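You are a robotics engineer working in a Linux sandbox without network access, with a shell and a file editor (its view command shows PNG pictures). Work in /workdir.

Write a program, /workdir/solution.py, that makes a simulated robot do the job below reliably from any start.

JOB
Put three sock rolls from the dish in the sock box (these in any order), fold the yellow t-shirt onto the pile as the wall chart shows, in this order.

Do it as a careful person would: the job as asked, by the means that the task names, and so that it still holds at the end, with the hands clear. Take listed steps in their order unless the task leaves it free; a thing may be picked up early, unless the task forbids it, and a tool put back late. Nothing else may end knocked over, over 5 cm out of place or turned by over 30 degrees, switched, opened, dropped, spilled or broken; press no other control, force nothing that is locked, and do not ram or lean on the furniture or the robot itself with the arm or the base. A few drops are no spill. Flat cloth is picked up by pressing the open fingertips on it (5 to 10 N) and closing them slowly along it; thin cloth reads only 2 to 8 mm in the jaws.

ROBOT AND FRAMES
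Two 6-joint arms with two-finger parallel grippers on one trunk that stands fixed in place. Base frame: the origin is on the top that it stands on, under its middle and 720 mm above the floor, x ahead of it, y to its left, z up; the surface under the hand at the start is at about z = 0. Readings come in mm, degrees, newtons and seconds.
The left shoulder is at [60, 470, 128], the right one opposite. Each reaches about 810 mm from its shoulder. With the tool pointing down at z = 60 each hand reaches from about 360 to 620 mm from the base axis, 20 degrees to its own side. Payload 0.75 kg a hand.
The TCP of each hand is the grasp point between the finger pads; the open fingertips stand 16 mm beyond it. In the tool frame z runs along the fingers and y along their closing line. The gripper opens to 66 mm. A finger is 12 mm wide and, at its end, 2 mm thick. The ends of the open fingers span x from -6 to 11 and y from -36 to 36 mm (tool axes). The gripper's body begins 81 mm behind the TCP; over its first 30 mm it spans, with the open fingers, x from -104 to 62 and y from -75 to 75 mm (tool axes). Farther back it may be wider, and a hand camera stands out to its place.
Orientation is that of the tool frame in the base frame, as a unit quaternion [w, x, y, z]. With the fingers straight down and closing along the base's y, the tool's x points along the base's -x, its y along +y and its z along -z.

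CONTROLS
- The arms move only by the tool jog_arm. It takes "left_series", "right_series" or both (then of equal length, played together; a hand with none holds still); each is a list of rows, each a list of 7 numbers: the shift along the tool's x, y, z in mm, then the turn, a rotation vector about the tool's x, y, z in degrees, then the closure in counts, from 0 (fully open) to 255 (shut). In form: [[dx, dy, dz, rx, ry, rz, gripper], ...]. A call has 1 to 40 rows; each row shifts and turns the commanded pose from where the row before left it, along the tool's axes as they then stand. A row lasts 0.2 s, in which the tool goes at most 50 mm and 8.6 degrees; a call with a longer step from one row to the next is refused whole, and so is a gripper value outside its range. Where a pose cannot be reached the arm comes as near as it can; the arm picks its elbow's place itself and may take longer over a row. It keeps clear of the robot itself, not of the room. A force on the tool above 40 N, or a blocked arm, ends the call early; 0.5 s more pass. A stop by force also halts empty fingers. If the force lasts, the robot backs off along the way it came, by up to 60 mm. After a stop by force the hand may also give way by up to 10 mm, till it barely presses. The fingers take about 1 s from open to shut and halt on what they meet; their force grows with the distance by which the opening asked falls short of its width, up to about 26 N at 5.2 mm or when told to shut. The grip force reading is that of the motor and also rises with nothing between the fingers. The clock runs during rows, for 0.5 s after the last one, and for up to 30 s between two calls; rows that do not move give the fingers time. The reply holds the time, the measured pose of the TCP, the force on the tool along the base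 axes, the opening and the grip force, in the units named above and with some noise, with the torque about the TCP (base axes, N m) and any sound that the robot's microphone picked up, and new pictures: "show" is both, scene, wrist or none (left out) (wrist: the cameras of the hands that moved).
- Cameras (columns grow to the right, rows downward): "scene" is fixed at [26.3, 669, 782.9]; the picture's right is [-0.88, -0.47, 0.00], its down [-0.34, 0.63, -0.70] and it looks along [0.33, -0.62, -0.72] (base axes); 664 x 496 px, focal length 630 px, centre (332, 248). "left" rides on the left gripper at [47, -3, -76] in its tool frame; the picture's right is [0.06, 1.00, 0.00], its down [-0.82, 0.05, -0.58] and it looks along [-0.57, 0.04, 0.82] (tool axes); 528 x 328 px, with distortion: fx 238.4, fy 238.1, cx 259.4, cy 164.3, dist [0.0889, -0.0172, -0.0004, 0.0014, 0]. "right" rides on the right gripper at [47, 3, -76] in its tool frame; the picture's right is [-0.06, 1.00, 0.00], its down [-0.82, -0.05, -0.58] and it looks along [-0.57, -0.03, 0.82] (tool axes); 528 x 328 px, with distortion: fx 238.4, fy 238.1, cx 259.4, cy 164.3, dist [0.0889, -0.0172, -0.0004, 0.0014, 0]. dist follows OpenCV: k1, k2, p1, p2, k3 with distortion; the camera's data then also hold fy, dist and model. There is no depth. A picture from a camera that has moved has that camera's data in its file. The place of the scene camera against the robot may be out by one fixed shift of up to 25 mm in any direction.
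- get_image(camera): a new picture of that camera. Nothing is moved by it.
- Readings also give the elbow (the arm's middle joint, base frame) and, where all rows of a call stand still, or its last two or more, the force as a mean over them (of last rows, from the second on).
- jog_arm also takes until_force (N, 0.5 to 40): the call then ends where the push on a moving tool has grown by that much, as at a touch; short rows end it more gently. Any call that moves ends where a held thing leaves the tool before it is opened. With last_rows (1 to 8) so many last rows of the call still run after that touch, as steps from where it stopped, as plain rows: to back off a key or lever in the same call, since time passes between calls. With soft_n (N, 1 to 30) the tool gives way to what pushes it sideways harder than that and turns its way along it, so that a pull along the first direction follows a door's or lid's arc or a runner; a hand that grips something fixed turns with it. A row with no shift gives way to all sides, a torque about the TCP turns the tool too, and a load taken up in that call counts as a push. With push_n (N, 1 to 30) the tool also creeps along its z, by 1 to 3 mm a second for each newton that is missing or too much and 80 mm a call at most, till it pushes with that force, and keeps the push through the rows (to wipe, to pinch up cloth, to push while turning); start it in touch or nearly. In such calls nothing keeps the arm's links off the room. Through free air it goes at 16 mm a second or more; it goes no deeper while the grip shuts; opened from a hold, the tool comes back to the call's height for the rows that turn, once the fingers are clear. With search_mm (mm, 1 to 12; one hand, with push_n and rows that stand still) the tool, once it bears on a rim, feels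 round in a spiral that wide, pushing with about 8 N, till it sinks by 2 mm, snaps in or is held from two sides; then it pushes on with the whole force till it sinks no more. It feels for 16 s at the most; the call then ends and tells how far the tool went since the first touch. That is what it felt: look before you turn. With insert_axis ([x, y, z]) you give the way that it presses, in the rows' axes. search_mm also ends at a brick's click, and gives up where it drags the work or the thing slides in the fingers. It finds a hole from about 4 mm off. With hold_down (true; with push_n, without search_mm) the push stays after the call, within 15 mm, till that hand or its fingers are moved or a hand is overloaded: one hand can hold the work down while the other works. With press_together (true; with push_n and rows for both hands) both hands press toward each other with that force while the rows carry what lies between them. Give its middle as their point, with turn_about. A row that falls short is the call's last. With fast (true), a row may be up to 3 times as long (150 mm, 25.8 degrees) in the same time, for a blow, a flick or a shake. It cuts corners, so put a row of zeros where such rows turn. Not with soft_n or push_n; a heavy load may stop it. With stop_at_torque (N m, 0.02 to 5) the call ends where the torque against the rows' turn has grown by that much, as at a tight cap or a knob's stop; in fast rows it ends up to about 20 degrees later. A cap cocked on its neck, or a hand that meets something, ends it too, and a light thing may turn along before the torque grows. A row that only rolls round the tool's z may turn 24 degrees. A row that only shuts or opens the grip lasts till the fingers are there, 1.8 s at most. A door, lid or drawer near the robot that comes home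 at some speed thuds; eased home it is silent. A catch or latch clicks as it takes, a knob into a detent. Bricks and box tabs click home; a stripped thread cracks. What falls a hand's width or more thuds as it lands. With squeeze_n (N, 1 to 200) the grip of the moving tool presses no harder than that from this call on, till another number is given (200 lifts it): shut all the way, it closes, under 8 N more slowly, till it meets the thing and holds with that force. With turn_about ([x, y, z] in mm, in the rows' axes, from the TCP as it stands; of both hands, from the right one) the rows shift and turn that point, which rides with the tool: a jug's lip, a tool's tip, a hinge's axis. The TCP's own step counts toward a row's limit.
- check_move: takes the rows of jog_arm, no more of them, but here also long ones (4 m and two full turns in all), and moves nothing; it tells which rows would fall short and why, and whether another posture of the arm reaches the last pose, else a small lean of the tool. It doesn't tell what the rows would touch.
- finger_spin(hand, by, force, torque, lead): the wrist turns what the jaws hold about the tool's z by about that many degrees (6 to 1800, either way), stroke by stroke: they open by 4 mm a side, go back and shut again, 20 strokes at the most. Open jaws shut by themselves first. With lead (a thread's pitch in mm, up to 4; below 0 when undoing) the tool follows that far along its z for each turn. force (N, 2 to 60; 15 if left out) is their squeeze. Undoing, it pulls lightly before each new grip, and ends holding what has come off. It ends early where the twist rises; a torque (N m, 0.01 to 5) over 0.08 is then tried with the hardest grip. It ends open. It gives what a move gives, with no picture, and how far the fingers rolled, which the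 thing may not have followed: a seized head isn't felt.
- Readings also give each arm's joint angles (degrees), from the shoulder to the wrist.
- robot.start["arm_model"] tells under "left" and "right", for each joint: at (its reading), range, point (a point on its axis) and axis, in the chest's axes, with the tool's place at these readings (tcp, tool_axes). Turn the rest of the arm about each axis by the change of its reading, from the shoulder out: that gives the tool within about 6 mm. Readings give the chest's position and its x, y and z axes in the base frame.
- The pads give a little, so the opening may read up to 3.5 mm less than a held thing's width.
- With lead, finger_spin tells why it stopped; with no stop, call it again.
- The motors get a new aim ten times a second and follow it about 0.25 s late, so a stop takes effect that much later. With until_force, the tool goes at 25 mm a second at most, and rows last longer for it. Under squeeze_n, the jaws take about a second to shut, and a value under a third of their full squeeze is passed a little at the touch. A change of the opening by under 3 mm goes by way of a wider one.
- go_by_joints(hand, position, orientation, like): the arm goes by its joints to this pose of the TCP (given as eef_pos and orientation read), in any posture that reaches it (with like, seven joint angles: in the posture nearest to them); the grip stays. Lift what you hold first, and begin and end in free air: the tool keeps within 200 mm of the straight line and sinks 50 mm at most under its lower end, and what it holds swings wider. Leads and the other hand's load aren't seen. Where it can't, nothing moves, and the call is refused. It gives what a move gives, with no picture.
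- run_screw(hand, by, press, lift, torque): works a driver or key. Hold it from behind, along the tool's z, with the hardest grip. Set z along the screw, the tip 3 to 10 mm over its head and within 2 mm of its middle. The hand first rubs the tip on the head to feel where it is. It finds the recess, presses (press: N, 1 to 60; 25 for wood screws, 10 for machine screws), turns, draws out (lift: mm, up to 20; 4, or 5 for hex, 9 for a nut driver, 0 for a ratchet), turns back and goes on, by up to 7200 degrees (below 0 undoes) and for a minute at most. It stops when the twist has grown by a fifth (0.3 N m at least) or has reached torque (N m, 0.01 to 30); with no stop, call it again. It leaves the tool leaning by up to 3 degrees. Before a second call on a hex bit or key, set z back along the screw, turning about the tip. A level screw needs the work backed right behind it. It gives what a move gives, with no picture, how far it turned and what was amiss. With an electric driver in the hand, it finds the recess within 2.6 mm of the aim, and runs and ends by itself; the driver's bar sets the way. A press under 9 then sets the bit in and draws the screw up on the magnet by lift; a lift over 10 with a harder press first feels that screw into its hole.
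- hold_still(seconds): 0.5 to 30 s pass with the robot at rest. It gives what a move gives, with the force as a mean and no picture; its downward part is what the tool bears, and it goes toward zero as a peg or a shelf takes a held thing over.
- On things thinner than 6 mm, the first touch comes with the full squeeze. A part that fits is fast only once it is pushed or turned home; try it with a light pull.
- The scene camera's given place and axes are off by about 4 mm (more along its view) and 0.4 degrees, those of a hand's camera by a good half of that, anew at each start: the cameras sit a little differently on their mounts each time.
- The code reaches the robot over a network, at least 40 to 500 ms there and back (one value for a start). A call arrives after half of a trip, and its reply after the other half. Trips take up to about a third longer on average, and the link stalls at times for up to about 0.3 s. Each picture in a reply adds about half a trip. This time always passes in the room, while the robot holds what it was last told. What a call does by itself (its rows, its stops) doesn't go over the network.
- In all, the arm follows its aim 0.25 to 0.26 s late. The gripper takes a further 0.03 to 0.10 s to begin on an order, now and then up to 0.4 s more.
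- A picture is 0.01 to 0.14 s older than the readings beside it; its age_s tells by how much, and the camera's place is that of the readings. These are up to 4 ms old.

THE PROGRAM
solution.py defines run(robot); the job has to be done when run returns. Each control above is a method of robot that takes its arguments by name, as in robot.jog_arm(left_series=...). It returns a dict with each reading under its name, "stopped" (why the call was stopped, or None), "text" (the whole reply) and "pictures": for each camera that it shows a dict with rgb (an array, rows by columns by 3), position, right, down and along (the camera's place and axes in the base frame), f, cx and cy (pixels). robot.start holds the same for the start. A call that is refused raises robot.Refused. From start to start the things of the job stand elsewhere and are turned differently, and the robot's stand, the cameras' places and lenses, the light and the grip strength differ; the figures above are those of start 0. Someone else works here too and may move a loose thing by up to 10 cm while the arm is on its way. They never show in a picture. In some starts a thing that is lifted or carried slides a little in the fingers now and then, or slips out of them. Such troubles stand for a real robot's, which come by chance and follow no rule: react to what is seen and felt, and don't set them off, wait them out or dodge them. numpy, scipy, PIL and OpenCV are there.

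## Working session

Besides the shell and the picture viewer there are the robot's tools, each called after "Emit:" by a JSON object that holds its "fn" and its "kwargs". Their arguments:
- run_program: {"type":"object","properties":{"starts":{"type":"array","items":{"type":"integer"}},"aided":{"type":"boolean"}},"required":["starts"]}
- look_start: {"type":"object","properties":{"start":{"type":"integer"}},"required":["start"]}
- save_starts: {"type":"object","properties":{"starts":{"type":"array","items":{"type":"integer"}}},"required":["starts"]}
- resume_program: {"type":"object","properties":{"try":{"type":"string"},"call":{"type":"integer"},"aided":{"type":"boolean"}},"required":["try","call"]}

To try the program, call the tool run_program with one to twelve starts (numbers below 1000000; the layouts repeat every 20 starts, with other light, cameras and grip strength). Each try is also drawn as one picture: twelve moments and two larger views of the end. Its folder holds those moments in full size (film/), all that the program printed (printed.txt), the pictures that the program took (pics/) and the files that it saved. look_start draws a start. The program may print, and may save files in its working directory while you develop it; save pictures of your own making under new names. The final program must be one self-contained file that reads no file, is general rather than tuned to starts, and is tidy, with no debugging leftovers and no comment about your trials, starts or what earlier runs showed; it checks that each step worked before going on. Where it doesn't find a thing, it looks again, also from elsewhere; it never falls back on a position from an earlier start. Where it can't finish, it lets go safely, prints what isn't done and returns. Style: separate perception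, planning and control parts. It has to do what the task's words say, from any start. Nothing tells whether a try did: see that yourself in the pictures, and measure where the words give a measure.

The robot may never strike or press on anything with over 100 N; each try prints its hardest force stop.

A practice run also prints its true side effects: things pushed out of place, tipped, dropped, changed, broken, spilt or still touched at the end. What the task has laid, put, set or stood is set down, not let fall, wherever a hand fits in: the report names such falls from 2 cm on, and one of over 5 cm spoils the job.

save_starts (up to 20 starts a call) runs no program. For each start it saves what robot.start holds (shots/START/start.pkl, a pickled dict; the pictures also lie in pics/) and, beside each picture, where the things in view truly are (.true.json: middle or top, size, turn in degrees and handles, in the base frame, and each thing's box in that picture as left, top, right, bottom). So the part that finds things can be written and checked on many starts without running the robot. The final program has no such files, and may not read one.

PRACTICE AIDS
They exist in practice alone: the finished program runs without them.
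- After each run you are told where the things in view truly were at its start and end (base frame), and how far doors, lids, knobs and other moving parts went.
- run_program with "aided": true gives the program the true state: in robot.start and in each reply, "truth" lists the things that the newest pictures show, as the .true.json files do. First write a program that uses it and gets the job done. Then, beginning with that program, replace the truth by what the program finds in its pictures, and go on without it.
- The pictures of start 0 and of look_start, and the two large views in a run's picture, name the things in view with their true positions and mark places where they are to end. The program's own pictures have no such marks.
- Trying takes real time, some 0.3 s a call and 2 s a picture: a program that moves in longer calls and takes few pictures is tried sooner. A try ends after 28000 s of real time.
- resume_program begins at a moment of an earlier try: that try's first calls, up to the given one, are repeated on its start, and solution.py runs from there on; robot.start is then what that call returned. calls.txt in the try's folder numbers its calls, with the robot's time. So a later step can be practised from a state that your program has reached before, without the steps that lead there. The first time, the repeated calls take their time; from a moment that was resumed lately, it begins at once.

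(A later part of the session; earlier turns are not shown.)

```bash
cd /workdir && wc -l src/*.py && cat build.sh && cat src/50_job.py
```

```text
   15 src/00_head.py
  143 src/10_geometry.py
  471 src/20_perception.py
  263 src/30_planning.py
  321 src/40_control.py
  544 src/50_job.py
 1757 total
#!/bin/bash
# build.sh [dev files...]  (no args: final)
cd /workdir
python3 - "$@" <<'P'
import sys,glob,re
parts=[open(f).read().strip('\n') for f in sorted(glob.glob('src/*.py'))]
if len(sys.argv)>1: parts+=[open(f).read().strip('\n') for f in sys.argv[1:] if f!='dev']+[open('dev/proxy.py').read()]
t='\n\n\n'.join(parts).rstrip('\n')+'\n'
if len(sys.argv)==1: t=''.join(l for l in t.splitlines(True) if not l.rstrip().endswith('#DEV'))
open('solution.py','w').write(t); compile(t,'solution.py','exec'); print('built',t.count('\n'),'lines')
P
# ---------------------------------------------------------------------------
# The job
# ---------------------------------------------------------------------------

SOCKS_WANTED = 3
ALL_LAYERS = 5.6  # the least that the jaws read with both halves of the folded shirt in them
DRAG_SKEW = 1.0  # how far the folded shirt turns to the left as it is drawn onto the pile
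LAST_FRESH_START = 1000.0  # a fold begun after so many seconds is the last
SOCK_GRIP_Z, SOCK_CARRY_Z, SOCK_SQUEEZE = 11.0, 100.0, 14.0


class SockJob:
    """Moves the sock rolls into the box with the left hand while the right one watches the box."""

    PLACES = [(370, 320), (300, 200), (470, 250), (450, 430), (260, 380)]

    def __init__(self, rig):
        self.rig, self.hand, self.watcher = rig, rig.left, rig.right
        self.box, self.socks = None, []

    def look(self):
        self.box, self.socks = None, []
        for place in self.PLACES:
            view, = self.rig.look_from({self.hand: top_pose(self.hand.arm, at_height(place), 540)})
            self.box = self.box or find_box(view)
            self.socks += [sock for sock in find_socks(view)
                           if all(length(sock.origin - known.origin) > 25 for known in self.socks)]
            log("socks", [(s.origin[:2], round(s.yaw)) for s in self.socks], self.box and (self.box.frame.origin, self.box.frame.yaw, self.box[1:]))  #DEV
            if self.box and len(self.socks) >= SOCKS_WANTED:
                break
        if self.box is None:
            raise StepFailed("the box is not to be seen")

    def stored(self):
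        return [sock for sock in self.socks if is_inside(self.box, sock.origin)]

    def loose(self):
        return [sock for sock in self.socks if sock not in self.stored()]

    def run(self):
        for _ in range(12):
            sock = None
            try:
                self.look()
                if len(self.stored()) >= SOCKS_WANTED:
                    return
                if not self.loose():
                    print(f"No sock roll is left outside, but only {len(self.stored())} show in the box.")
                    return
                sock = min(self.loose(), key=lambda sock: sock.origin[1])
                sock = self.pick(sock)
                self.put()
            except StepFailed:
                log("TROUBLE", sys.exc_info()[1])  #DEV
                self.recover(sock)
        raise StepFailed("a sock roll is still outside the box" if self.box else "the box is not to be seen")

    def recover(self, sock):
        """After a failed step, set what is still held back where it lay and free the hand."""
        rig, hand = self.rig, self.hand
        with suppress(StepFailed):
            if sock and hand.holds:
                rig.approach(self.above(sock.origin, sock.yaw, SOCK_CARRY_Z), gap=0.0)
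                rig.motion([hand]).line(self.above(sock.origin, sock.yaw, SOCK_GRIP_Z), step=18).run()
        with suppress(StepFailed):
            if hand.tip[2] < 2 * SOCK_CARRY_Z:
                rig.let_go({hand: np.zeros(3)}, gap=max(50.0, hand.gap))

    def above(self, point, yaw, z, back=0.0):
        yaw = self.hand.arm.easy_yaw(point, yaw)
        return {self.hand: self.hand.arm.pose(at_height(point, z) - back * direction(yaw), yaw)}

    def pick(self, sock):
        rig, hand, target = self.rig, self.hand, self.box.frame.point(0, 0, 30)
        post = viewing_pose(self.watcher.arm, target, 600, self.watcher.arm.azimuth(target), 5)
        rig.motion([self.watcher]).swing({self.watcher: post}).run()
        rig.approach(self.above(sock.origin, sock.yaw, SOCK_CARRY_Z, 18))
        for _ in range(3):
            expected = sock.origin
            sock = min(find_socks(rig.look(hand)), key=lambda s: length(s.origin - expected), default=None)
            if sock is None or is_inside(self.box, sock.origin):
                raise StepFailed("the sock roll is no longer there")
            log("sock", sock.origin, sock.yaw)  #DEV
            if length(sock.origin - expected) < 15:
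                break
            rig.motion([hand]).line(self.above(sock.origin, sock.yaw, SOCK_CARRY_Z, 18)).rest(1).run()
        motion = rig.motion([hand]).line(self.above(sock.origin, sock.yaw, 55), gap=58.0)
        motion.line(self.above(sock.origin, sock.yaw, SOCK_GRIP_Z), step=15).rest(1).run()
        rig.motion([hand]).rest(1, gap=0.0).rest(5).run(squeeze_n=SOCK_SQUEEZE)
        rig.motion([hand]).line(self.above(sock.origin, sock.yaw, SOCK_CARRY_Z), step=25).run()
        if hand.width < 12:
            raise StepFailed("no sock roll in the hand")
        return sock

    def put(self):
        rig, hand, stored = self.rig, self.hand, self.stored()
        for _ in range(3):
            slot, yaw = free_slot(self.box, stored), self.box.frame.yaw + 90
            rig.motion([hand]).line(self.above(slot, yaw, SOCK_CARRY_Z), step=30).rest(1).run()
            box = find_box(rig.look(self.watcher))
            log("watch", box and (box.frame.origin - self.box.frame.origin, wrap(box.frame.yaw - self.box.frame.yaw, 180), box[1:]))  #DEV
            if box is None or not has_moved(self.box, box):
                break
            moved = Frame(box.frame.origin, self.box.frame.yaw + wrap(box.frame.yaw - self.box.frame.yaw, 180))
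            stored = [Frame(moved.point(*self.box.frame.local(sock.origin)), 0) for sock in stored]
            self.box = self.box._replace(frame=moved)
        rig.motion([hand]).line(self.above(slot, yaw, SOCK_GRIP_Z), step=18).rest(1).run()
        rig.let_go({hand: np.zeros(3)}, gap=min(WIDE, hand.width + 14))


class Spreader:
    """Takes hold of the shirt wherever it lies, and spreads it."""

    def __init__(self, rig):
        self.rig, self.hands = rig, rig.hands
        self.cloth, self.clutter = None, Clutter()
        self.heap_span = WIDEST_SPAN  # how far to stretch two holds on a heap

    def look(self):
        for _ in range(3):
            views = self.rig.look_from(self.rig.postures(OVERVIEW))
            caught = [hand for hand, view in zip(self.hands, views[::-1]) if hangs_under(view, hand.tip)]
            if not caught:
                break
            log("SNAG")  #DEV
            self.lay_alone(caught[0])
        self.cloth = find_cloth(views) or find_cloth(self.rig.look_from(self.rig.postures(ACROSS_THE_TABLE)))
        snap("look")  #DEV
        if self.cloth is None:
            raise StepFailed("the shirt is not to be seen")
        self.clutter.update(views, self.cloth)

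    def take(self, hands, plan, hover=70.0):
        """Pinch the cloth where the plan says, which is asked again after a look from close by."""
        def checked_plan(hand):
            pinch = kept_clear(plan(hand), self.clutter)
            if pinch is None:
                raise StepFailed("there is no room to take hold of the shirt")
            return pinch

        rig, pinches = self.rig, {hand: checked_plan(hand) for hand in hands}
        rig.make_room_for(hands)
        rig.approach({hand: pinch_pose(hand.arm, pinch, hover) for hand, pinch in pinches.items()})
        for attempt in range(3):
            for hand in hands:
                self.cloth = refine_cloth(self.cloth, rig.look(hand))
                pinch = checked_plan(hand)
                log("pinch", hand.name, "moved", pinch.edge - pinches[hand].edge, pinch.edge, np.array(attitude_of(pinch_pose(hand.arm, pinch, 0))))  #DEV
                if length(pinch.edge - pinches[hand].edge) > 90:
                    raise StepFailed("the shirt has moved")
                pinches[hand] = pinch._replace(depth=pinch.depth + 6 * attempt, gap=pinch.gap + 8 * attempt)
            rig.pinch({hand: pinch_pose(hand.arm, pinches[hand], 0) for hand in hands}, pinches[hands[0]].gap,
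                      {hand: -pinches[hand].outward * pinches[hand].gap * 0.4 for hand in hands})
            lifted = {hand: Pose(at_height(hand.aim.tip, 14), hand.aim.axes) for hand in hands}
            rig.motion(hands).line(lifted).run(keep_hold=False)
            hands = [hand for hand in hands if not hand.holds]
            if not hands:
                return pinches
            log("MISSED", [h.name for h in hands])  #DEV
            raised = {hand: pinch_pose(hand.arm, pinches[hand], hover) for hand in hands}
            rig.motion(hands).rest(2, gap=15.0).line(raised).rest(3, gap=WIDE).settle()
        raise StepFailed("the cloth could not be pinched")

    def take_tips(self, tips):
        self.take(list(tips), lambda hand: tip_pinch(hand.arm, self.cloth, tips[hand]), hover=130.0)

    def lifted(self):
        """A motion that begins by lifting what both hands hold."""
        return self.rig.motion(self.hands).line(
            {hand: hand.arm.pose(at_height(hand.aim.tip, 80), *hand.attitude) for hand in self.hands})

    def hang_and_lay(self, way, least_span=0.0):
        """Lift the cloth with both hands, stretch it, and lay it out a way along x."""
        rig, hands, motion = self.rig, self.hands, self.lifted()
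        x, y = np.clip((rig.left.tip[0] + rig.right.tip[0]) / 2, 280, 400), middle_line(self.clutter)
        first = min(rig.span, WIDEST_SPAN)
        span = max(first, least_span)
        motion.line(pair_poses(hands, (x, y, 300), first, 40)).line(pair_poses(hands, (x, y, 490), first, 60))
        motion.line(pair_poses(hands, (x, y, 490), span, 60), step=12)
        for x, z, pitch in laying_path(way):
            motion.line(pair_poses(hands, (x, y, z), span, pitch))
        motion.run()
        rig.let_go({hand: np.array([11.0 * way, 0, 0]) for hand in hands})

    def lay_by_hem(self, hem):
        pinches = self.take(self.hands, lambda hand: hem_pinch(self.cloth, hem, side_of(hem, hand)))
        self.hang_and_lay(-1, length(np.subtract(*(pinch.edge for pinch in pinches.values()))) + 6)

    def lay_by_points(self, points, way):
        """Hang the cloth by two points and lay it out, if they can be held."""
        tips = holds_near(self.hands, self.cloth, self.clutter, points)
        if tips:
            self.take_tips(tips)
            self.hang_and_lay(way)
        return bool(tips)

    def open_heap(self, whim):
        tips = holds_on_heap(self.hands, self.cloth, self.clutter, whim)
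        if tips is None:
            return self.fetch()
        self.take_tips(tips)
        span, self.heap_span = self.heap_span, SAFE_SPAN
        return self.hang_and_lay(1, span)

    def turn_over(self, shirt):
        """Hang the shirt by its sleeves, set it down crosswise, change hands and lay it out again."""
        rig, hands = self.rig, self.hands
        tips = holds_near(hands, self.cloth, self.clutter, both_sides(shirt, *SLEEVE_TIP))
        if tips is None:
            raise StepFailed("the sleeves are out of reach")
        self.take_tips(tips)
        motion = self.lifted()
        for middle, angle, pitch in quarter_turn_path():
            ends = {hand: middle + direction(angle) * hand.side * min(rig.span, 370) / 2 for hand in hands}
            motion.line({hand: hand.arm.pose(end, hand.arm.azimuth(end), pitch) for hand, end in ends.items()})
        motion.run()
        rig.let_go(dict.fromkeys(hands, np.zeros(3)))
        self.look()
        self.take_tips({hand: self.cloth.extreme(direction(angle + 180) * hand.side, ends[other], 70)
                        for hand, other in permutations(hands)})
        self.hang_and_lay(1, min(length(np.subtract(*tips.values())) - 2 * TIP_INSET, 370))

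    def fetch(self):
        """Bring the cloth to the middle of the table with one hand."""
        hand = self.rig.left if self.cloth.centre[1] > 0 else self.rig.right
        tip = nearest_hold(hand.arm, self.cloth, self.clutter, WORK_PLACE)
        if tip is None:
            return self.take_off(Frame(self.cloth.centre, 0))
        self.take_tips({hand: tip})
        return self.lay_alone(hand)

    def take_off(self, spot):
        """Lift the cloth off the pile and lay it on the table."""
        rig, hand = self.rig, self.rig.right
        for gap, angle in ((44, 0), (56, 60), (WIDE, 0)):
            pose = hand.arm.pose(spot.point(0, 0, PILE_TOP + 6), hand.arm.easy_yaw(spot.origin, spot.yaw + angle))
            rig.approach({hand: Pose(pose.tip + 70 * UP, pose.axes)})
            rig.pinch({hand: pose}, gap, {hand: np.zeros(3)})
            rig.motion([hand]).line({hand: hand.shifted(40 * UP)}, step=14).run(keep_hold=False)
            if hand.holds:
                return self.lay_alone(hand)
        raise StepFailed("the cloth could not be pinched")

    def lay_alone(self, hand):
        """Lay what one hand holds across the middle of the table."""
        self.rig.make_room_for([hand])
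        own_side, motion = np.array([0.0, hand.side, 0.0]), self.rig.motion([hand])
        for point, z, pitch in ((hand.aim.tip, max(520, hand.tip[2]), 60), (WORK_PLACE - 130 * own_side, 480, 70),
                                (WORK_PLACE, 200, 35), (WORK_PLACE + 150 * own_side, 20, 20)):
            motion.swing({hand: hand.arm.pose(at_height(point, z), hand.arm.azimuth(point), pitch)}, gap=0.0)
        motion.run(keep_hold=False)
        self.rig.let_go({hand: np.zeros(3)})

    def recover(self, trouble):
        """After a failed step, set down what is still held and free the hands."""
        log("TROUBLE", trouble)  #DEV
        for _ in range(3):
            try:
                holders = [hand for hand in self.hands if hand.holds]
                if len(holders) == 1 and holders[0].tip[2] > 100:
                    self.lay_alone(holders[0])
                elif holders:
                    low = {hand: hand.arm.pose(at_height(hand.aim.tip, min(hand.aim.tip[2], 40)), hand.attitude[0], 25)
                           for hand in holders}
                    self.rig.motion(low).line(low).run(keep_hold=False)
                low = [hand for hand in self.hands if hand.tip[2] < 100]
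                return self.rig.let_go(dict.fromkeys(low, np.zeros(3))) if low else None
            except StepFailed:
                continue

    def spread(self):
        """Hang the shirt by its sleeves and by its hem in turn until it lies flat, square and face down."""
        way = 0
        for attempt in range(30):
            last, way = way, 0
            try:
                self.look()
                hem = find_hem(self.cloth)
                slack = np.clip(0.4 + 0.1 * attempt, 1, 1.6)
                shirt = last < 0 and hem and find_flat_shirt(self.cloth, hem, slack)
                if shirt and self.is_face_up(shirt):
                    self.turn_over(shirt)
                    way = 1
                elif shirt and is_well_placed(shirt, self.clutter):
                    return shirt
                elif attempt % 12 == 11 and self.cloth.area < PLAIN_AREA:
                    self.fetch()
                else:
                    way = self.lay_anew(hem, last, 8 * attempt)
            except StepFailed as trouble:
                self.recover(trouble)
        raise StepFailed("the shirt would not spread")

    def lay_anew(self, hem, last, whim):
        """Hang the shirt by other points than last time, and tell which way along x it was drawn out."""
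        cloth = self.cloth
        if hem and last >= 0:
            self.lay_by_hem(hem)
            return -1
        if cloth.area > (PLAIN_AREA if last > 0 else OPEN_AREA):
            lie = find_lie(cloth)
            log("LIE", lie.origin, round(lie.yaw))  #DEV
            if (last <= 0 or abs(lie.yaw) > 50) and self.lay_by_points(both_sides(lie, *SLEEVE_TIP), 1):
                return 1
        if last and cloth.area > LOOSE_AREA and self.lay_by_points(trailing_corners(cloth, last), -last):
            return -last
        self.open_heap(whim)
        return 1

    def is_face_up(self, shirt):
        hand = self.rig.right
        view, = self.rig.look_from({hand: top_pose(hand.arm, shirt.point(SHIRT_LENGTH - 55), 230)})
        log("NECK", find_neckline(view, shirt))  #DEV
        cheat_face(self, shirt)  #DEV
        return find_neckline(view, shirt)[0] > NECKLINE_SHOWS


class ShirtJob(Spreader):
    """Folds the spread shirt and puts it on the pile."""

    PLACES = [(360, -440), (280, -400), (460, -450), (380, -320)]

    def __init__(self, rig):
        super().__init__(rig)
        self.out_of_time = False

    def run(self):
        """Fold and stack the shirt, afresh for as long as it is not neat and there is time."""
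        while True:
            try:
                flaws = self.fold_and_stack()
            except StepFailed as trouble:
                flaws = [str(trouble)]
                self.recover(trouble)
            log("FLAWS", flaws)  #DEV
            if not flaws:
                return
            if self.out_of_time:
                raise StepFailed(", ".join(flaws))
            self.out_of_time = self.rig.time > LAST_FRESH_START

    def fold_and_stack(self):
        """Go through the chart once and tell the flaws; a flawed shirt is opened again if there is time."""
        folded = self.fold_in_half(self.fold_sides(self.spread()))
        folded = self.line_up(folded, self.find_pile())
        packet, pile = self.inspect(folded.frame, 0), self.find_pile()
        flaws = flaws_of(packet, pile)
        if flaws and not self.out_of_time:
            self.unfold(packet)
            return flaws
        self.stack(packet, pile)
        packet = self.smooth(pile.frame, PILE_TOP)
        log("RESULT", np.array([*pile.frame.local(packet.frame.origin), wrap(packet.frame.yaw - pile.frame.yaw), packet.bare]))  #DEV
        snap("end")  #DEV
        flaws = flaws_on_pile(packet, pile)
        if flaws and not self.out_of_time:
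            self.take_off(Frame(packet.frame.point(35), packet.frame.yaw))
        return flaws

    def find_pile(self):
        hand = self.rig.right
        for place in self.PLACES:
            view, = self.rig.look_from({hand: top_pose(hand.arm, at_height(place), 540)})
            pile = find_pile(view)
            if pile:
                view, = self.rig.look_from({hand: top_pose(hand.arm, pile.frame.point(0, 0, PILE_TOP), 400)})
                pile = find_pile(view) or pile
                log("pile", pile.frame.origin, pile.frame.yaw, pile[1:])  #DEV
                return pile
        raise StepFailed("the pile is not to be seen")

    def fold_in(self, hand, shirt, plan, along, z, half):
        """Take one point of a side toward the middle until the fold lies `half` from it."""
        rig, outward = self.rig, side_of(shirt, hand)
        self.take([hand], lambda _: plan(self.cloth, shirt, outward))
        start, yaw = hand.aim.tip, hand.attitude[0]
        middle = shirt.point(min(along, shirt.local(start)[0]))
        reach = (start - middle) @ outward
        end = at_height(middle, z) + outward * min(P['cap'] if z < 25 and reach < 115 else 55, 2 * half - reach + 0.6 * z)

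        def at(point):
            return {hand: hand.arm.pose(point, yaw)}

        motion = rig.motion([hand])
        for point in arc(start, end, 0.55, 6):
            motion.line(at(point), step=32)
        motion.rest(1).run()
        for _ in range(2):
            excess = (edge_distance(rig.look(hand), middle + 10 * shirt.along, outward) or half) - half
            log("EDGE", hand.name, z, excess + half, round((hand.tip - middle) @ outward))  #DEV
            if excess < 3:
                break
            end = end - outward * min(1.6 * excess, 25)
            rig.motion([hand]).line(at(end)).rest(1).run()
        motion = rig.motion([hand]).line(at(end - 15 * outward), gap=50.0, rows=4)
        motion.line(at(end - 30 * outward + 25 * UP), step=15).line(at(end + 90 * UP)).run()

    def fold_sides(self, shirt):
        for hand in self.hands[::-1]:
            if P['hemfirst']: self.fold_in(hand, shirt, flank_pinch, 16, 20, HEM_FOLD); snap('hemfirst')
            self.fold_in(hand, shirt, sleeve_pinch, CHEST, 36, CHEST_FOLD)
            if not P['hemfirst']: self.fold_in(hand, shirt, flank_pinch, 16, 20, HEM_FOLD)
        self.look()
        strip, stray = find_oblong(self.cloth, shirt.yaw)
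        log("STRIP", np.array([*strip[1:], stray]))  #DEV
        return strip

    def fold_in_half(self, strip):
        """Bring hem and collar together, with the collar on top."""
        rig, frame = self.rig, strip.frame
        outward = {hand: side_of(frame, hand) for hand in self.hands}
        self.take(self.hands, lambda hand: collar_pinch(self.cloth, strip, outward[hand]))
        log("GRIP", [h.width for h in self.hands])  #DEV
        half_span = rig.span / 2 + 3
        pitch = {hand: hand.attitude[1] for hand in self.hands}
        hem = frame.point(30 - strip.length / 2)
        across = np.mean([frame.local(self.cloth.exit(hem, way))[1] for way in outward.values()])
        hold, motion = (rig.left.aim.tip + rig.right.aim.tip) / 2, rig.motion(self.hands)
        for point, lean in rolling_path(hold, frame.point(-strip.length / 2, across), frame.along):
            motion.line({hand: hand.arm.pose(point + half_span * way, heading(-way), pitch[hand],
                                             lean * (way @ frame.across)) for hand, way in outward.items()}, step=35)
        motion.run()
        snap("rolled")  #DEV
        rig.withdraw(dict.fromkeys(self.hands, -frame.along), 30, 38)
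        self.look()
        return find_oblong(self.cloth, frame.yaw + 180)[0]

    def slide(self, frame, goal):
        """Press on the middle of the folded shirt and move it from its frame to another."""
        rig, hand = self.rig, self.rig.right
        angle = wrap(goal.yaw - frame.yaw)
        angle += np.clip(angle / 3, -8, 8)  # the cloth trails the fingers
        yaw = hand.arm.azimuth(frame.origin) - angle / 2

        def at(share, z):
            return {hand: hand.arm.pose(frame.origin + share * (goal.origin - frame.origin) + z * UP,
                                        yaw + share * angle)}

        rig.approach(at(0, 75))
        motion = rig.motion([hand]).line(at(0, 1), step=14).rest()
        for share in np.arange(1, 13) / 12:
            motion.line(at(share, 1), touching=True)
        motion.rest().line(at(1, 80), step=25).run()
        self.look()
        return find_oblong(self.cloth, long_axis(self.cloth, frame.yaw + 0.85 * angle))[0]

    def line_up(self, packet, pile):
        goal = place_beside(pile.frame)
        for _ in range(3):
            if abs(wrap(packet.frame.yaw - goal.yaw)) < 15 and length(packet.frame.origin - goal.origin) < 70:
                return packet
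            packet = self.slide(packet.frame, goal)
        raise StepFailed("the folded shirt would not turn toward the pile")

    def inspect(self, frame, base):
        hand, target = self.rig.right, frame.point(0, 0, base + 25)
        views = [self.rig.look_from({hand: top_pose(hand.arm, target, 380, slant)})[0] for slant in (-12, 12, 0)]
        packet = find_packet(views, frame.yaw, base)
        if packet is None:
            raise StepFailed("the folded shirt is not where it was put")
        return packet

    def stack(self, packet, pile):
        """Grip the right side of the folded shirt and draw it up onto the pile."""
        rig, hand, frame, pile = self.rig, self.rig.right, packet.frame.ahead(), pile.frame.ahead()
        for extra in (0, 7, 14):
            rig.scoop(hand, self.cloth.exit(frame.point(P['land'][2]), -frame.across), frame, extra)
            lifted = {hand: side_pose(hand.arm, at_height(hand.tip, 20), frame, 40)}
            rig.motion(lifted).line(lifted).rest(1).run(keep_hold=False)
            log("SCOOP", hand.width)  #DEV
            if hand.width > ALL_LAYERS:
                break
            rig.withdraw({hand: -frame.across}, 24, 24)
        else:
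            raise StepFailed("the folded shirt could not be gripped")
        pile = Frame(pile.origin, pile.yaw - DRAG_SKEW)
        end, motion = pile.point(*np.add(frame.local(hand.tip), [0, -5])), rig.motion([hand])
        for to_go, z, tilt, swerve, pitch in dragging_path():
            tip = end + to_go * pile.across + z * UP + swerve * P['land'][0] * pile.along
            motion.line({hand: hand.arm.pose(tip, pile.yaw, pitch * P['land'][1], tilt_within_limit(tip, tilt))}, step=22)
            if to_go in (125, 50, 12): motion.run(); snap('drag'); motion = rig.motion([hand])  #DEV
        motion.run()
        rig.withdraw({hand: -pile.across}, 28, 12)

    def pat(self, packet, base):
        """Press the highest lump of the folded shirt down."""
        rig, hand, frame = self.rig, self.rig.right, packet.frame
        room = np.array([packet.length / 2 - 30, packet.width / 2 - 18])
        spot = frame.point(*np.clip(frame.local(packet.peak), -room, room))

        def at(z):
            return {hand: hand.arm.pose(at_height(spot, base + z), frame.ahead().yaw + 90)}

        rig.approach(at(70), gap=30.0)
        rig.motion([hand]).line(at(8), step=15).rest().line(at(70), step=25).run()

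    def free_corner(self, corner, base):
        """Lift the cloth beside a corner that is tucked under, so that it springs out."""
        rig, hand = self.rig, self.rig.right

        def at(inside, z, tilt):
            return {hand: pinch_pose(hand.arm, Pinch(corner.point(-inside), corner.along, 0, 0, 0, -tilt), base + z)}

        rig.approach(at(24, 70, 0), gap=32.0)
        rig.motion([hand]).line(at(24, 7, 0), step=15).rest().rest(5, gap=0.0).rest().run()
        log("CORNERGRIP", hand.width)  #DEV
        rig.motion([hand]).line(at(34, 40, 10), step=15).line(at(34, 62, 35), step=15).run(keep_hold=False)
        snap("corner")  #DEV
        motion = rig.motion([hand]).line(at(22, 40, 35), step=15).line(at(26, 16, 30), step=12).rest(3, gap=26.0)
        motion.line(at(40, 75, 0), step=20).run()

    def smooth(self, frame, base):
        """Pat the folded shirt until it is even, and tell how it lies then."""
        packet = self.inspect(frame, base)
        for _ in range(2):
            corner = tucked_corner(packet)
            if corner is None:
                break
            self.free_corner(corner, base)
            packet = self.inspect(frame, base)
        for _ in range(4):
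            if packet.lump <= 10:
                break
            self.pat(packet, base)
            packet = self.inspect(frame, base)
        return packet

    def unfold(self, packet):
        """Hang the folded shirt by its collar end, so that it falls open."""
        self.take(self.hands, lambda hand: collar_pinch(self.cloth, packet, side_of(packet.frame, hand)))
        self.hang_and_lay(1)


def run(robot):
    rig = Rig(robot)
    steps = {"putting the sock rolls in the box": SockJob, "folding the t-shirt onto the pile": ShirtJob}
    undone = list(steps)
    try:
        rig.survey()
        for step, job in steps.items():
            job(rig).run()
            undone.remove(step)
    except StepFailed as trouble:
        print(f"Not done: {'; '.join(undone)} ({trouble}).")
```

```bash
cd /workdir && cat src/00_head.py src/10_geometry.py src/30_planning.py
```

```text
"""Put the sock rolls in their box, then fold the yellow t-shirt onto the pile.

Lengths are in mm, angles in degrees, forces in newtons, places in the base frame.
"""
import re
from collections import namedtuple
from contextlib import suppress
from itertools import combinations, permutations

import cv2
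import numpy as np
from scipy.ndimage import gaussian_filter, median_filter
from scipy.optimize import least_squares, minimize
from scipy.spatial import cKDTree
from scipy.spatial.transform import Rotation
# ---------------------------------------------------------------------------
# Geometry
# ---------------------------------------------------------------------------

UP = np.array([0.0, 0.0, 1.0])
TIP = np.array([2.5, 0.0, 16.0])  # middle of the fingertips from the TCP, tool axes

Pose = namedtuple("Pose", "tip axes")


def turn(x=0.0, y=0.0, z=0.0):
    """Rotation matrix of a rotation vector in degrees."""
    return cv2.Rodrigues(np.radians([x, y, z]).astype(float))[0]


def turn_between(first, second):
    """Rotation vector in degrees, in the first frame's axes, that leads to the second."""
    return Rotation.from_matrix(first.T @ second).as_rotvec(degrees=True)


def length(vector):
    return float(np.linalg.norm(vector))


def unit(vector):
    return vector / max(length(vector), 1e-9)


def heading(vector):
    return float(np.degrees(np.arctan2(vector[1], vector[0])))


def direction(angle):
    return np.array([np.cos(np.radians(angle)), np.sin(np.radians(angle)), 0.0])


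def wrap(angle, period=360.0):
    return (angle + period / 2) % period - period / 2


def at_height(point, z=0.0):
    return np.array([point[0], point[1], z], float)


def attitude_of(pose):
    """Yaw, pitch and lean of a pose, as Arm.pose takes them."""
    ahead, sideways, fingers = (pose.axes * [-1, 1, 1]).T
    return heading(ahead), np.degrees(np.arcsin(ahead[2])), heading([-fingers[2], sideways[2]])


class Frame:
    """A level frame on the table: 'along' points at its yaw, 'across' to the left of that."""

    def __init__(self, origin, yaw):
        self.origin, self.yaw = at_height(origin), wrap(yaw)
        self.along, self.across = direction(yaw), direction(yaw + 90)

    def ahead(self):
        """The frame with the same origin and axis that points away from the robot."""
        return Frame(self.origin, wrap(self.yaw, 180))

    def point(self, along, across=0.0, z=0.0):
        return self.origin + along * self.along + across * self.across + z * UP

    def place(self, template):
        """The base-frame points of an array of (along, across) pairs."""
        return self.origin + template @ [self.along, self.across]

    def local(self, points):
        """The along and across coordinates of base-frame points."""
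        offset = np.asarray(points)[..., :2] - self.origin[:2]
        return offset @ self.along[:2], offset @ self.across[:2]


class Arm:
    """Kinematics of one arm. Joints: base, shoulder, elbow, forearm roll, wrist, tool roll."""

    UPPER, FORE, HAND, SLANT = 305.94, 300.0, 199.8, 11.31
    REACH = 590.0  # shoulder to wrist, short of a straight elbow
    ELBOW_ROOM = 80.0  # how far the elbow may stand outside its shoulder
    TRUNK_ROOM = 128.0  # what the wrist keeps from the trunk's axis
    BODY = np.array([[x, y, -97.0] for x in (-104, 62) for y in (-75, 75)])
    TILTS = np.array([(p, l) for p in range(-40, 81) for l in range(-50, 51, 2)], float)
    TILTED = Rotation.from_euler("YX", TILTS * [-1, 1], degrees=True).as_matrix() * [-1, 1, -1]

    def __init__(self, side):
        self.side = side
        self.shoulder = np.array([60.0, 470.0 * side, 128.0])
        self.offsets = np.zeros(6)  # true joint angles less their readings
        self.camera_error = np.zeros(6)  # the camera's turn and shift on its mount
        self.table_tint = np.zeros(2)  # how this arm's camera sees the table's colour

    def forward(self, q):
        base = turn(z=q[0])
        elbow = self.shoulder + self.UPPER * (base @ turn(y=q[1] + self.SLANT))[:, 2]
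        forearm = base @ turn(y=q[1] + q[2])
        axes = forearm @ turn(z=q[3]) @ turn(y=q[4]) @ turn(z=q[5])
        return Pose(elbow + self.FORE * forearm[:, 2] + axes @ (TIP + self.HAND * UP), axes)

    def inverse(self, pose):
        """The joint angles for a pose; with many tool axes, an array for each joint."""
        x, y, z = (pose.tip - pose.axes @ (TIP + self.HAND * UP) - self.shoulder).T
        span, excess = np.sqrt(x * x + y * y + z * z), self.UPPER ** 2 - self.FORE ** 2
        upper = np.arccos(np.clip((span ** 2 + excess) / (2 * self.UPPER * span), -1, 1))
        fore = np.arccos(np.clip((span ** 2 - excess) / (2 * self.FORE * span), -1, 1))
        base, slope = np.arctan2(y, x), np.arctan2(np.hypot(x, y), z) + fore
        forearm = Rotation.from_euler("ZY", np.stack([base, slope], -1)).as_matrix()
        hand = np.einsum("...ki,...kj->ij...", forearm, pose.axes)
        slant = np.radians(self.SLANT)
        return np.degrees([base, slope - fore - upper - slant, upper + fore + slant,
                           np.arctan2(hand[1, 2], hand[0, 2]), np.arccos(np.clip(hand[2, 2], -1, 1)),
                           np.arctan2(hand[2, 1], -hand[2, 0])])

    def pose(self, tip, yaw, pitch=0.0, lean=0.0):
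        """The pose at this fingertip place whose tilt is nearest to the one asked and in reach.

        The jaws close across the yaw. Pitch points the fingers toward the yaw and keeps both
        tips level; lean points them to the left of it.
        """
        axes = turn(z=yaw) @ self.TILTED
        base, shoulder, elbow, twist, bend, roll = self.inverse(Pose(tip, axes))
        wrist = tip - axes @ (TIP + self.HAND * UP) - self.shoulder
        elbow_radius = self.UPPER * np.sin(np.radians(shoulder + self.SLANT))
        lowest = tip[2] + (axes[:, 2] @ self.BODY.T).min(1)
        faults = [np.linalg.norm(wrist, axis=1) - self.REACH, 110 - np.hypot(*wrist.T[:2]),
                  shoulder - 66, elbow - 170, bend - 120, 18 - bend, np.abs(twist) - 120,
                  np.abs(wrap(twist + roll) - twist) - 166, 25 - lowest,
                  np.minimum(10 - wrist[:, 0], -self.side * wrist[:, 1] - 220),
                  self.TRUNK_ROOM - np.hypot(*(wrist + self.shoulder).T[:2]),
                  self.side * elbow_radius * np.sin(np.radians(base)) - self.ELBOW_ROOM]
        cost = (self.TILTS - [pitch, lean]) ** 2 @ [1, 3] + 1e3 * np.maximum(faults, 0).sum(0)
        return Pose(np.array(tip, float), axes[cost.argmin()])

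    def azimuth(self, point):
        return heading(point[:2] - self.shoulder[:2])

    def easy_yaw(self, point, yaw):
        """Of the two yaws with this closing line, the one that faces away from the shoulder."""
        return self.azimuth(point) + wrap(yaw - self.azimuth(point), 180)

    def mirrored(self, q):
        """This arm's version of a posture of the left arm."""
        return np.array(q, float) * [self.side, 1, 1, self.side, 1, self.side]
# ---------------------------------------------------------------------------
# Planning
# ---------------------------------------------------------------------------

# Postures of the left arm, mirrored by the right: varied views of the room, and the whole table.
SURVEY = [(-12, -34, 121, -7, 37, 41), (3, -12, 101, -53, 101, 12), (-50, -21, 118, 17, 44, -1),
          (-23, 8, 42, -4, 97, -3), (-33, 9, 48, -14, 107, -19), (-50, -7, 55, 3, 117, -30),
          (-60, -24, 93, 59, 64, -58), (-53, -23, 95, -15, 72, -49), (-39, -25, 115, -29, 25, -72)]
OVERVIEW = (-19, -11, 38, -59, 100, -140)
ACROSS_THE_TABLE = (-68, 34, 38, -20, 33, -155)
CAMERA = np.array([47.0, 0.0, -76.0]) - TIP  # from the fingertips, tool axes
SIGHT = unit(np.array([-0.67, 0.0, 0.74]))  # the camera's clearest line between the open fingers

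WORK_PLACE = np.array([320.0, -40.0, 0.0])
# What the cloth covers when it is more than a heap, when its lie can be guessed, and when that is plain.
LOOSE_AREA, OPEN_AREA, PLAIN_AREA = 50000.0, 85000.0, 112000.0
WIDEST_SPAN, SAFE_SPAN = 420.0, 270.0  # what the two sleeves allow, and what any two corners do

CHEST_FOLD, HEM_FOLD = 92.0, 79.0  # from the middle of the shirt to its side folds
CHEST = 315.0  # from the hem to where the sleeves are folded in
TIP_INSET = 22.0  # how far inside an outer point the cloth is pinched
FINGER_ROOM = 32.0  # what a fingertip on the table keeps from other things
RIGHT_LIMIT = -638.0  # the y that no part of the right hand may pass

# A hold on an edge of the cloth: the inner finger stands `depth` inside the edge point.
# With a dip the hand leans outward, so that the outer fingertip is the lower one.
Pinch = namedtuple("Pinch", "edge outward depth gap pitch dip", defaults=[26, 36, 0, 0])


def viewing_pose(arm, target, distance, yaw, pitch):
    """A pose from which the target shows between the open fingers."""
    axes = turn(z=yaw) @ turn(y=180 - pitch)
    for _ in range(3):
        pose = arm.pose(target - axes @ (CAMERA + distance * SIGHT), yaw, pitch)
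        axes = pose.axes
    return pose


def top_pose(arm, target, distance, slant=0.0):
    return viewing_pose(arm, target, distance, arm.azimuth(target) + 148 * arm.side, slant - 36)


def is_inside(block, point):
    along, across = block.frame.local(point)
    return abs(along) < block.length / 2 - 5 and abs(across) < block.width / 2 - 5


def has_moved(before, now):
    return (length(now.frame.origin - before.frame.origin) > 14
            or abs(wrap(now.frame.yaw - before.frame.yaw, 180)) > 10)


def free_slot(box, socks):
    """The first of three places along the box that has room, else the roomiest."""
    slots = [box.frame.point(share * (box.length / 2 - 53)) for share in (-1, 0, 1)]
    slots.sort(key=lambda slot: slot[1])
    return max(slots, key=lambda slot: min([48] + [length(slot - sock.origin) for sock in socks]))


def middle_line(clutter):
    """The y on which to lay the shirt out so that its sleeves keep clear of other things."""
    def room(y):
        tips = [(x, y + side * 225) for x in (435, 485) for side in (1, -1)]
        return min(FINGER_ROOM + 15, clutter.room(tips).min())

    return max(np.arange(-20.0, -90, -5), key=room)


def is_well_placed(shirt, clutter):
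    return abs(shirt.yaw) < 10 and length(shirt.point(SHIRT_LENGTH / 2) - [364, middle_line(clutter), 0]) < 55


def kept_clear(pinch, clutter):
    """The pinch moved into the cloth until its fingers have room beside other things, or None."""
    for shift in range(0, 50, 4):
        edge = pinch.edge - shift * pinch.outward
        if clutter.room([edge + (gap - pinch.depth) * pinch.outward for gap in (0, pinch.gap)]).min() >= FINGER_ROOM:
            return pinch._replace(edge=edge)
    return None


def pinch_pose(arm, pinch, z):
    middle = pinch.edge - pinch.outward * (pinch.depth - pinch.gap / 2)
    yaw = arm.easy_yaw(middle, heading(pinch.outward) + 90)
    return arm.pose(at_height(middle, z), yaw, pinch.pitch, -pinch.dip * (direction(yaw + 90) @ pinch.outward))


def nearest_hold(arm, cloth, clutter, point):
    """The point of the outline nearest to the given one where the arm has reach and room, or None."""
    points = cloth.outline
    outward = points - cloth.centre
    spots = points - TIP_INSET * outward / np.linalg.norm(outward, axis=1, keepdims=True)
    points = points[(np.linalg.norm(spots - at_height(arm.shoulder), axis=1) < 690) & (spots[:, 0] > 110)
                    & (spots[:, 0] < 595) & (clutter.room(spots) > FINGER_ROOM + 20)]
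    return points[np.linalg.norm(points - point, axis=1).argmin()] if len(points) else None


def holds_near(hands, cloth, clutter, points):
    """For each hand an outer point of the cloth near one of the two given, or None."""
    tips = {hand: nearest_hold(hand.arm, cloth, clutter, point) for hand, point in share_out(hands, points).items()}
    a, b = tips.values()
    return tips if a is not None and b is not None and length(b - a) > 150 else None


def holds_on_heap(hands, cloth, clutter, whim):
    """Two far corners of a heap, not both at the far end, where the last holds come to lie."""
    def merit(tips):
        a, b = tips.values()
        span = length(b - a)
        return min(span, WIDEST_SPAN - span / 3) - 200 * (min(a[0], b[0]) > 440) + whim * np.random.random()

    choices = (holds_near(hands, cloth, clutter, pair) for pair in combinations(cloth.corners(), 2))
    return max(filter(None, choices), key=merit, default=None)


def trailing_corners(cloth, way):
    """The two corners that hung lowest when the cloth was drawn out a way along x."""
    return [cloth.extreme(unit(np.array([-way, side, 0.0]))) for side in (0.8, -0.8)]


def both_sides(frame, along, across):
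    return [frame.point(along, across), frame.point(along, -across)]


def share_out(hands, points):
    """A point for each hand, such that the arms do not cross."""
    def ways(order):
        return sum(length(point - hand.arm.shoulder) for hand, point in zip(hands, order))

    return dict(zip(hands, min(permutations(points), key=ways)))


def tip_pinch(arm, cloth, tip):
    """A hold just inside an outer point of rumpled cloth."""
    outward = unit(tip - cloth.centre)
    spot = cloth.extreme(outward, tip, 30) - TIP_INSET * outward
    return Pinch(spot, direction(arm.azimuth(spot) + 90), 20, 40, 20)


def side_of(frame, hand):
    """The level direction across the frame toward a hand's own side."""
    return frame.across * np.sign(frame.across[1] * hand.side)


def hem_corner(cloth, shirt, outward):
    return cloth.extreme(unit(outward - shirt.along), shirt.origin + HALF_WIDTH * outward, 60)


def hem_pinch(cloth, hem, outward):
    inside = hem_corner(cloth, hem, outward) - 18 * outward + 30 * hem.along
    return Pinch(cloth.exit(inside, -hem.along), -hem.along, pitch=15)


def collar_pinch(cloth, folded, outward):
    """A hold on folded cloth at its collar end, beside the collar."""
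    side = cloth.exit(folded.frame.point(folded.length / 2 - 45), outward)
    return Pinch(cloth.exit(side - 20 * outward, folded.frame.along), folded.frame.along, 41, 50, 28, 6)


def pair_poses(hands, middle, span, pitch):
    """Both hands facing each other across the table, their jaws closing fore and aft.

    They bow the cloth a little, so that its sides curl toward the table when it is drawn to the robot.
    """
    return {hand: hand.arm.pose(np.add(middle, [0, hand.side * span / 2, 0]), -80 * hand.side, pitch)
            for hand in hands}


def laying_path(way):
    """The (x, z, pitch) of hands that lower a hanging cloth and draw it out along x."""
    start, end = (580, 168) if way < 0 else (125, 552)
    return [(start + 25 * way, 470, 60), (start, 420, 55), (start + 100 * way, 320, 45),
            (start + 280 * way, 140, 30), (end - 70 * way, 50, 25), (end, 14, 25)]


def quarter_turn_path():
    """The (middle, heading from the right hand to the left, pitch) that sets hanging cloth down crosswise."""
    return [((360, -50, 300), 90, 40), ((335, -70, 380), 120, 55), ((335, -100, 380), 150, 55),
            ((335, -170, 350), 180, 58), ((335, -135, 200), 183, 42), ((335, -50, 60), 185, 25),
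            ((335, -10, 14), 185, 20)]


def arc(start, end, rise, points=8):
    """Half an ellipse from one point over to another, `rise` times as high as a half circle."""
    angles = np.linspace(0, np.pi, points + 1)[1:]
    return [start + (end - start) * (1 - np.cos(t)) / 2 + UP * rise * np.sin(t) * length(end - start) / 2
            for t in angles]


def sleeve_pinch(cloth, shirt, outward):
    return Pinch(cloth.exit(shirt.point(CHEST), outward), outward)


def flank_pinch(cloth, shirt, outward):
    inside = hem_corner(cloth, shirt, outward) + 20 * shirt.along - 30 * outward
    return Pinch(cloth.exit(inside, outward), outward, 22, 32)


def rolling_path(hold, hem, along):
    """The (point, lean) of hands that draw the cloth away from the trunk, then roll its end over the hem.

    They rise late and come down steeply, since a flat pull would drag the lower half along.
    """
    shift = along * np.clip(min(190 - hem[0], 585 - hold[0]), 0, 60)
    start, end = hold + shift, hem + shift - 10 * along
    return [(at_height(start + share * (end - start), z), lean) for share, z, lean in
            ((0, 22, 6), (0.06, 55, 4), (0.2, 90, 4), (0.5, 112, 8), (0.8, 132, 10), (0.915, 132, 11),
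             (0.97, 92, 12), (0.995, 60, 12), (1, 30, 12))]


def place_beside(pile):
    """Where the folded shirt should lie to be drawn sideways onto the pile."""
    ahead = pile.ahead()
    return Frame((np.clip(ahead.point(0, 400)[0], 280, 410), -70),
                 pile.yaw - ahead.yaw + np.clip(ahead.yaw, -15, 15))


def side_pose(arm, tip, frame, tilt):
    """A pose for holding the right side of folded cloth, the fingers tilted toward its middle."""
    return arm.pose(tip, frame.yaw, 0, tilt)


def tilt_within_limit(tip, tilt):
    """The tilt, up to the one wished, at which the right hand stays inside the side limit."""
    angles = np.radians(np.arange(tilt + 1))
    sticks_out = np.maximum(216 * np.sin(angles) + 42, 115 * np.sin(angles) + 78 * np.cos(angles))
    return np.degrees(angles[tip[1] - sticks_out > RIGHT_LIMIT].max(initial=0))


def dragging_path():
    """The (way still to go, z, tilt, swerve) of the hand that draws folded cloth up onto the pile."""
    return [(235, 50, 45, 0, 0), (185, 95, 45, 0, 0.5), (125, 125, 45, 0, 1), (75, 122, 42, 0, 1), (50, 115, 40, 1, 1), (12, 84, 20, 0.3, 1), (0, 68, 10, 0, 0.5)]


def tucked_corner(packet):
    """A frame on the outline that points at the corner which lacks most, if that is much."""
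    frame, gaps = packet.frame, {}
    for along, across in ((1, 1), (1, -1), (-1, 1), (-1, -1)):
        corner = frame.point(along * packet.length / 2, across * packet.width / 2)
        outward = unit(along * frame.along + across * frame.across)
        gap = (corner - packet.cloth.extreme(outward)) @ outward
        gaps[gap] = Frame(packet.cloth.exit(corner, outward), heading(outward))
    log("GAPS", np.round(list(gaps)))  #DEV
    return gaps[max(gaps)] if max(gaps) > 27 else None


def flaws_of(packet, pile):
    """What keeps a folded shirt from being neat and of the pile's size."""
    flaws = {"its length is off": abs(packet.length - pile.length) > 18,
             "its width is off": abs(packet.width - pile.width) > 20,
             "something sticks out": packet.stray > 18,
             "its collar is not in the middle on top": abs(packet.collar) > 22}
    return [flaw for flaw, found in flaws.items() if found]


def flaws_on_pile(packet, pile):
    """The same, and what keeps it from lying smooth and flush on the pile."""
    shift = np.abs(pile.frame.local(packet.frame.origin))
    edges = shift + np.abs([packet.length - pile.length, packet.width - pile.width]) / 2
    flaws = {"it is not smooth": packet.lump > 18,
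             "it lies askew": abs(wrap(packet.frame.yaw - pile.frame.yaw)) > 11,
             "it is off the pile's edges": edges.max() > 20 or packet.bare > 6000}
    return flaws_of(packet, pile) + [flaw for flaw, found in flaws.items() if found]
```

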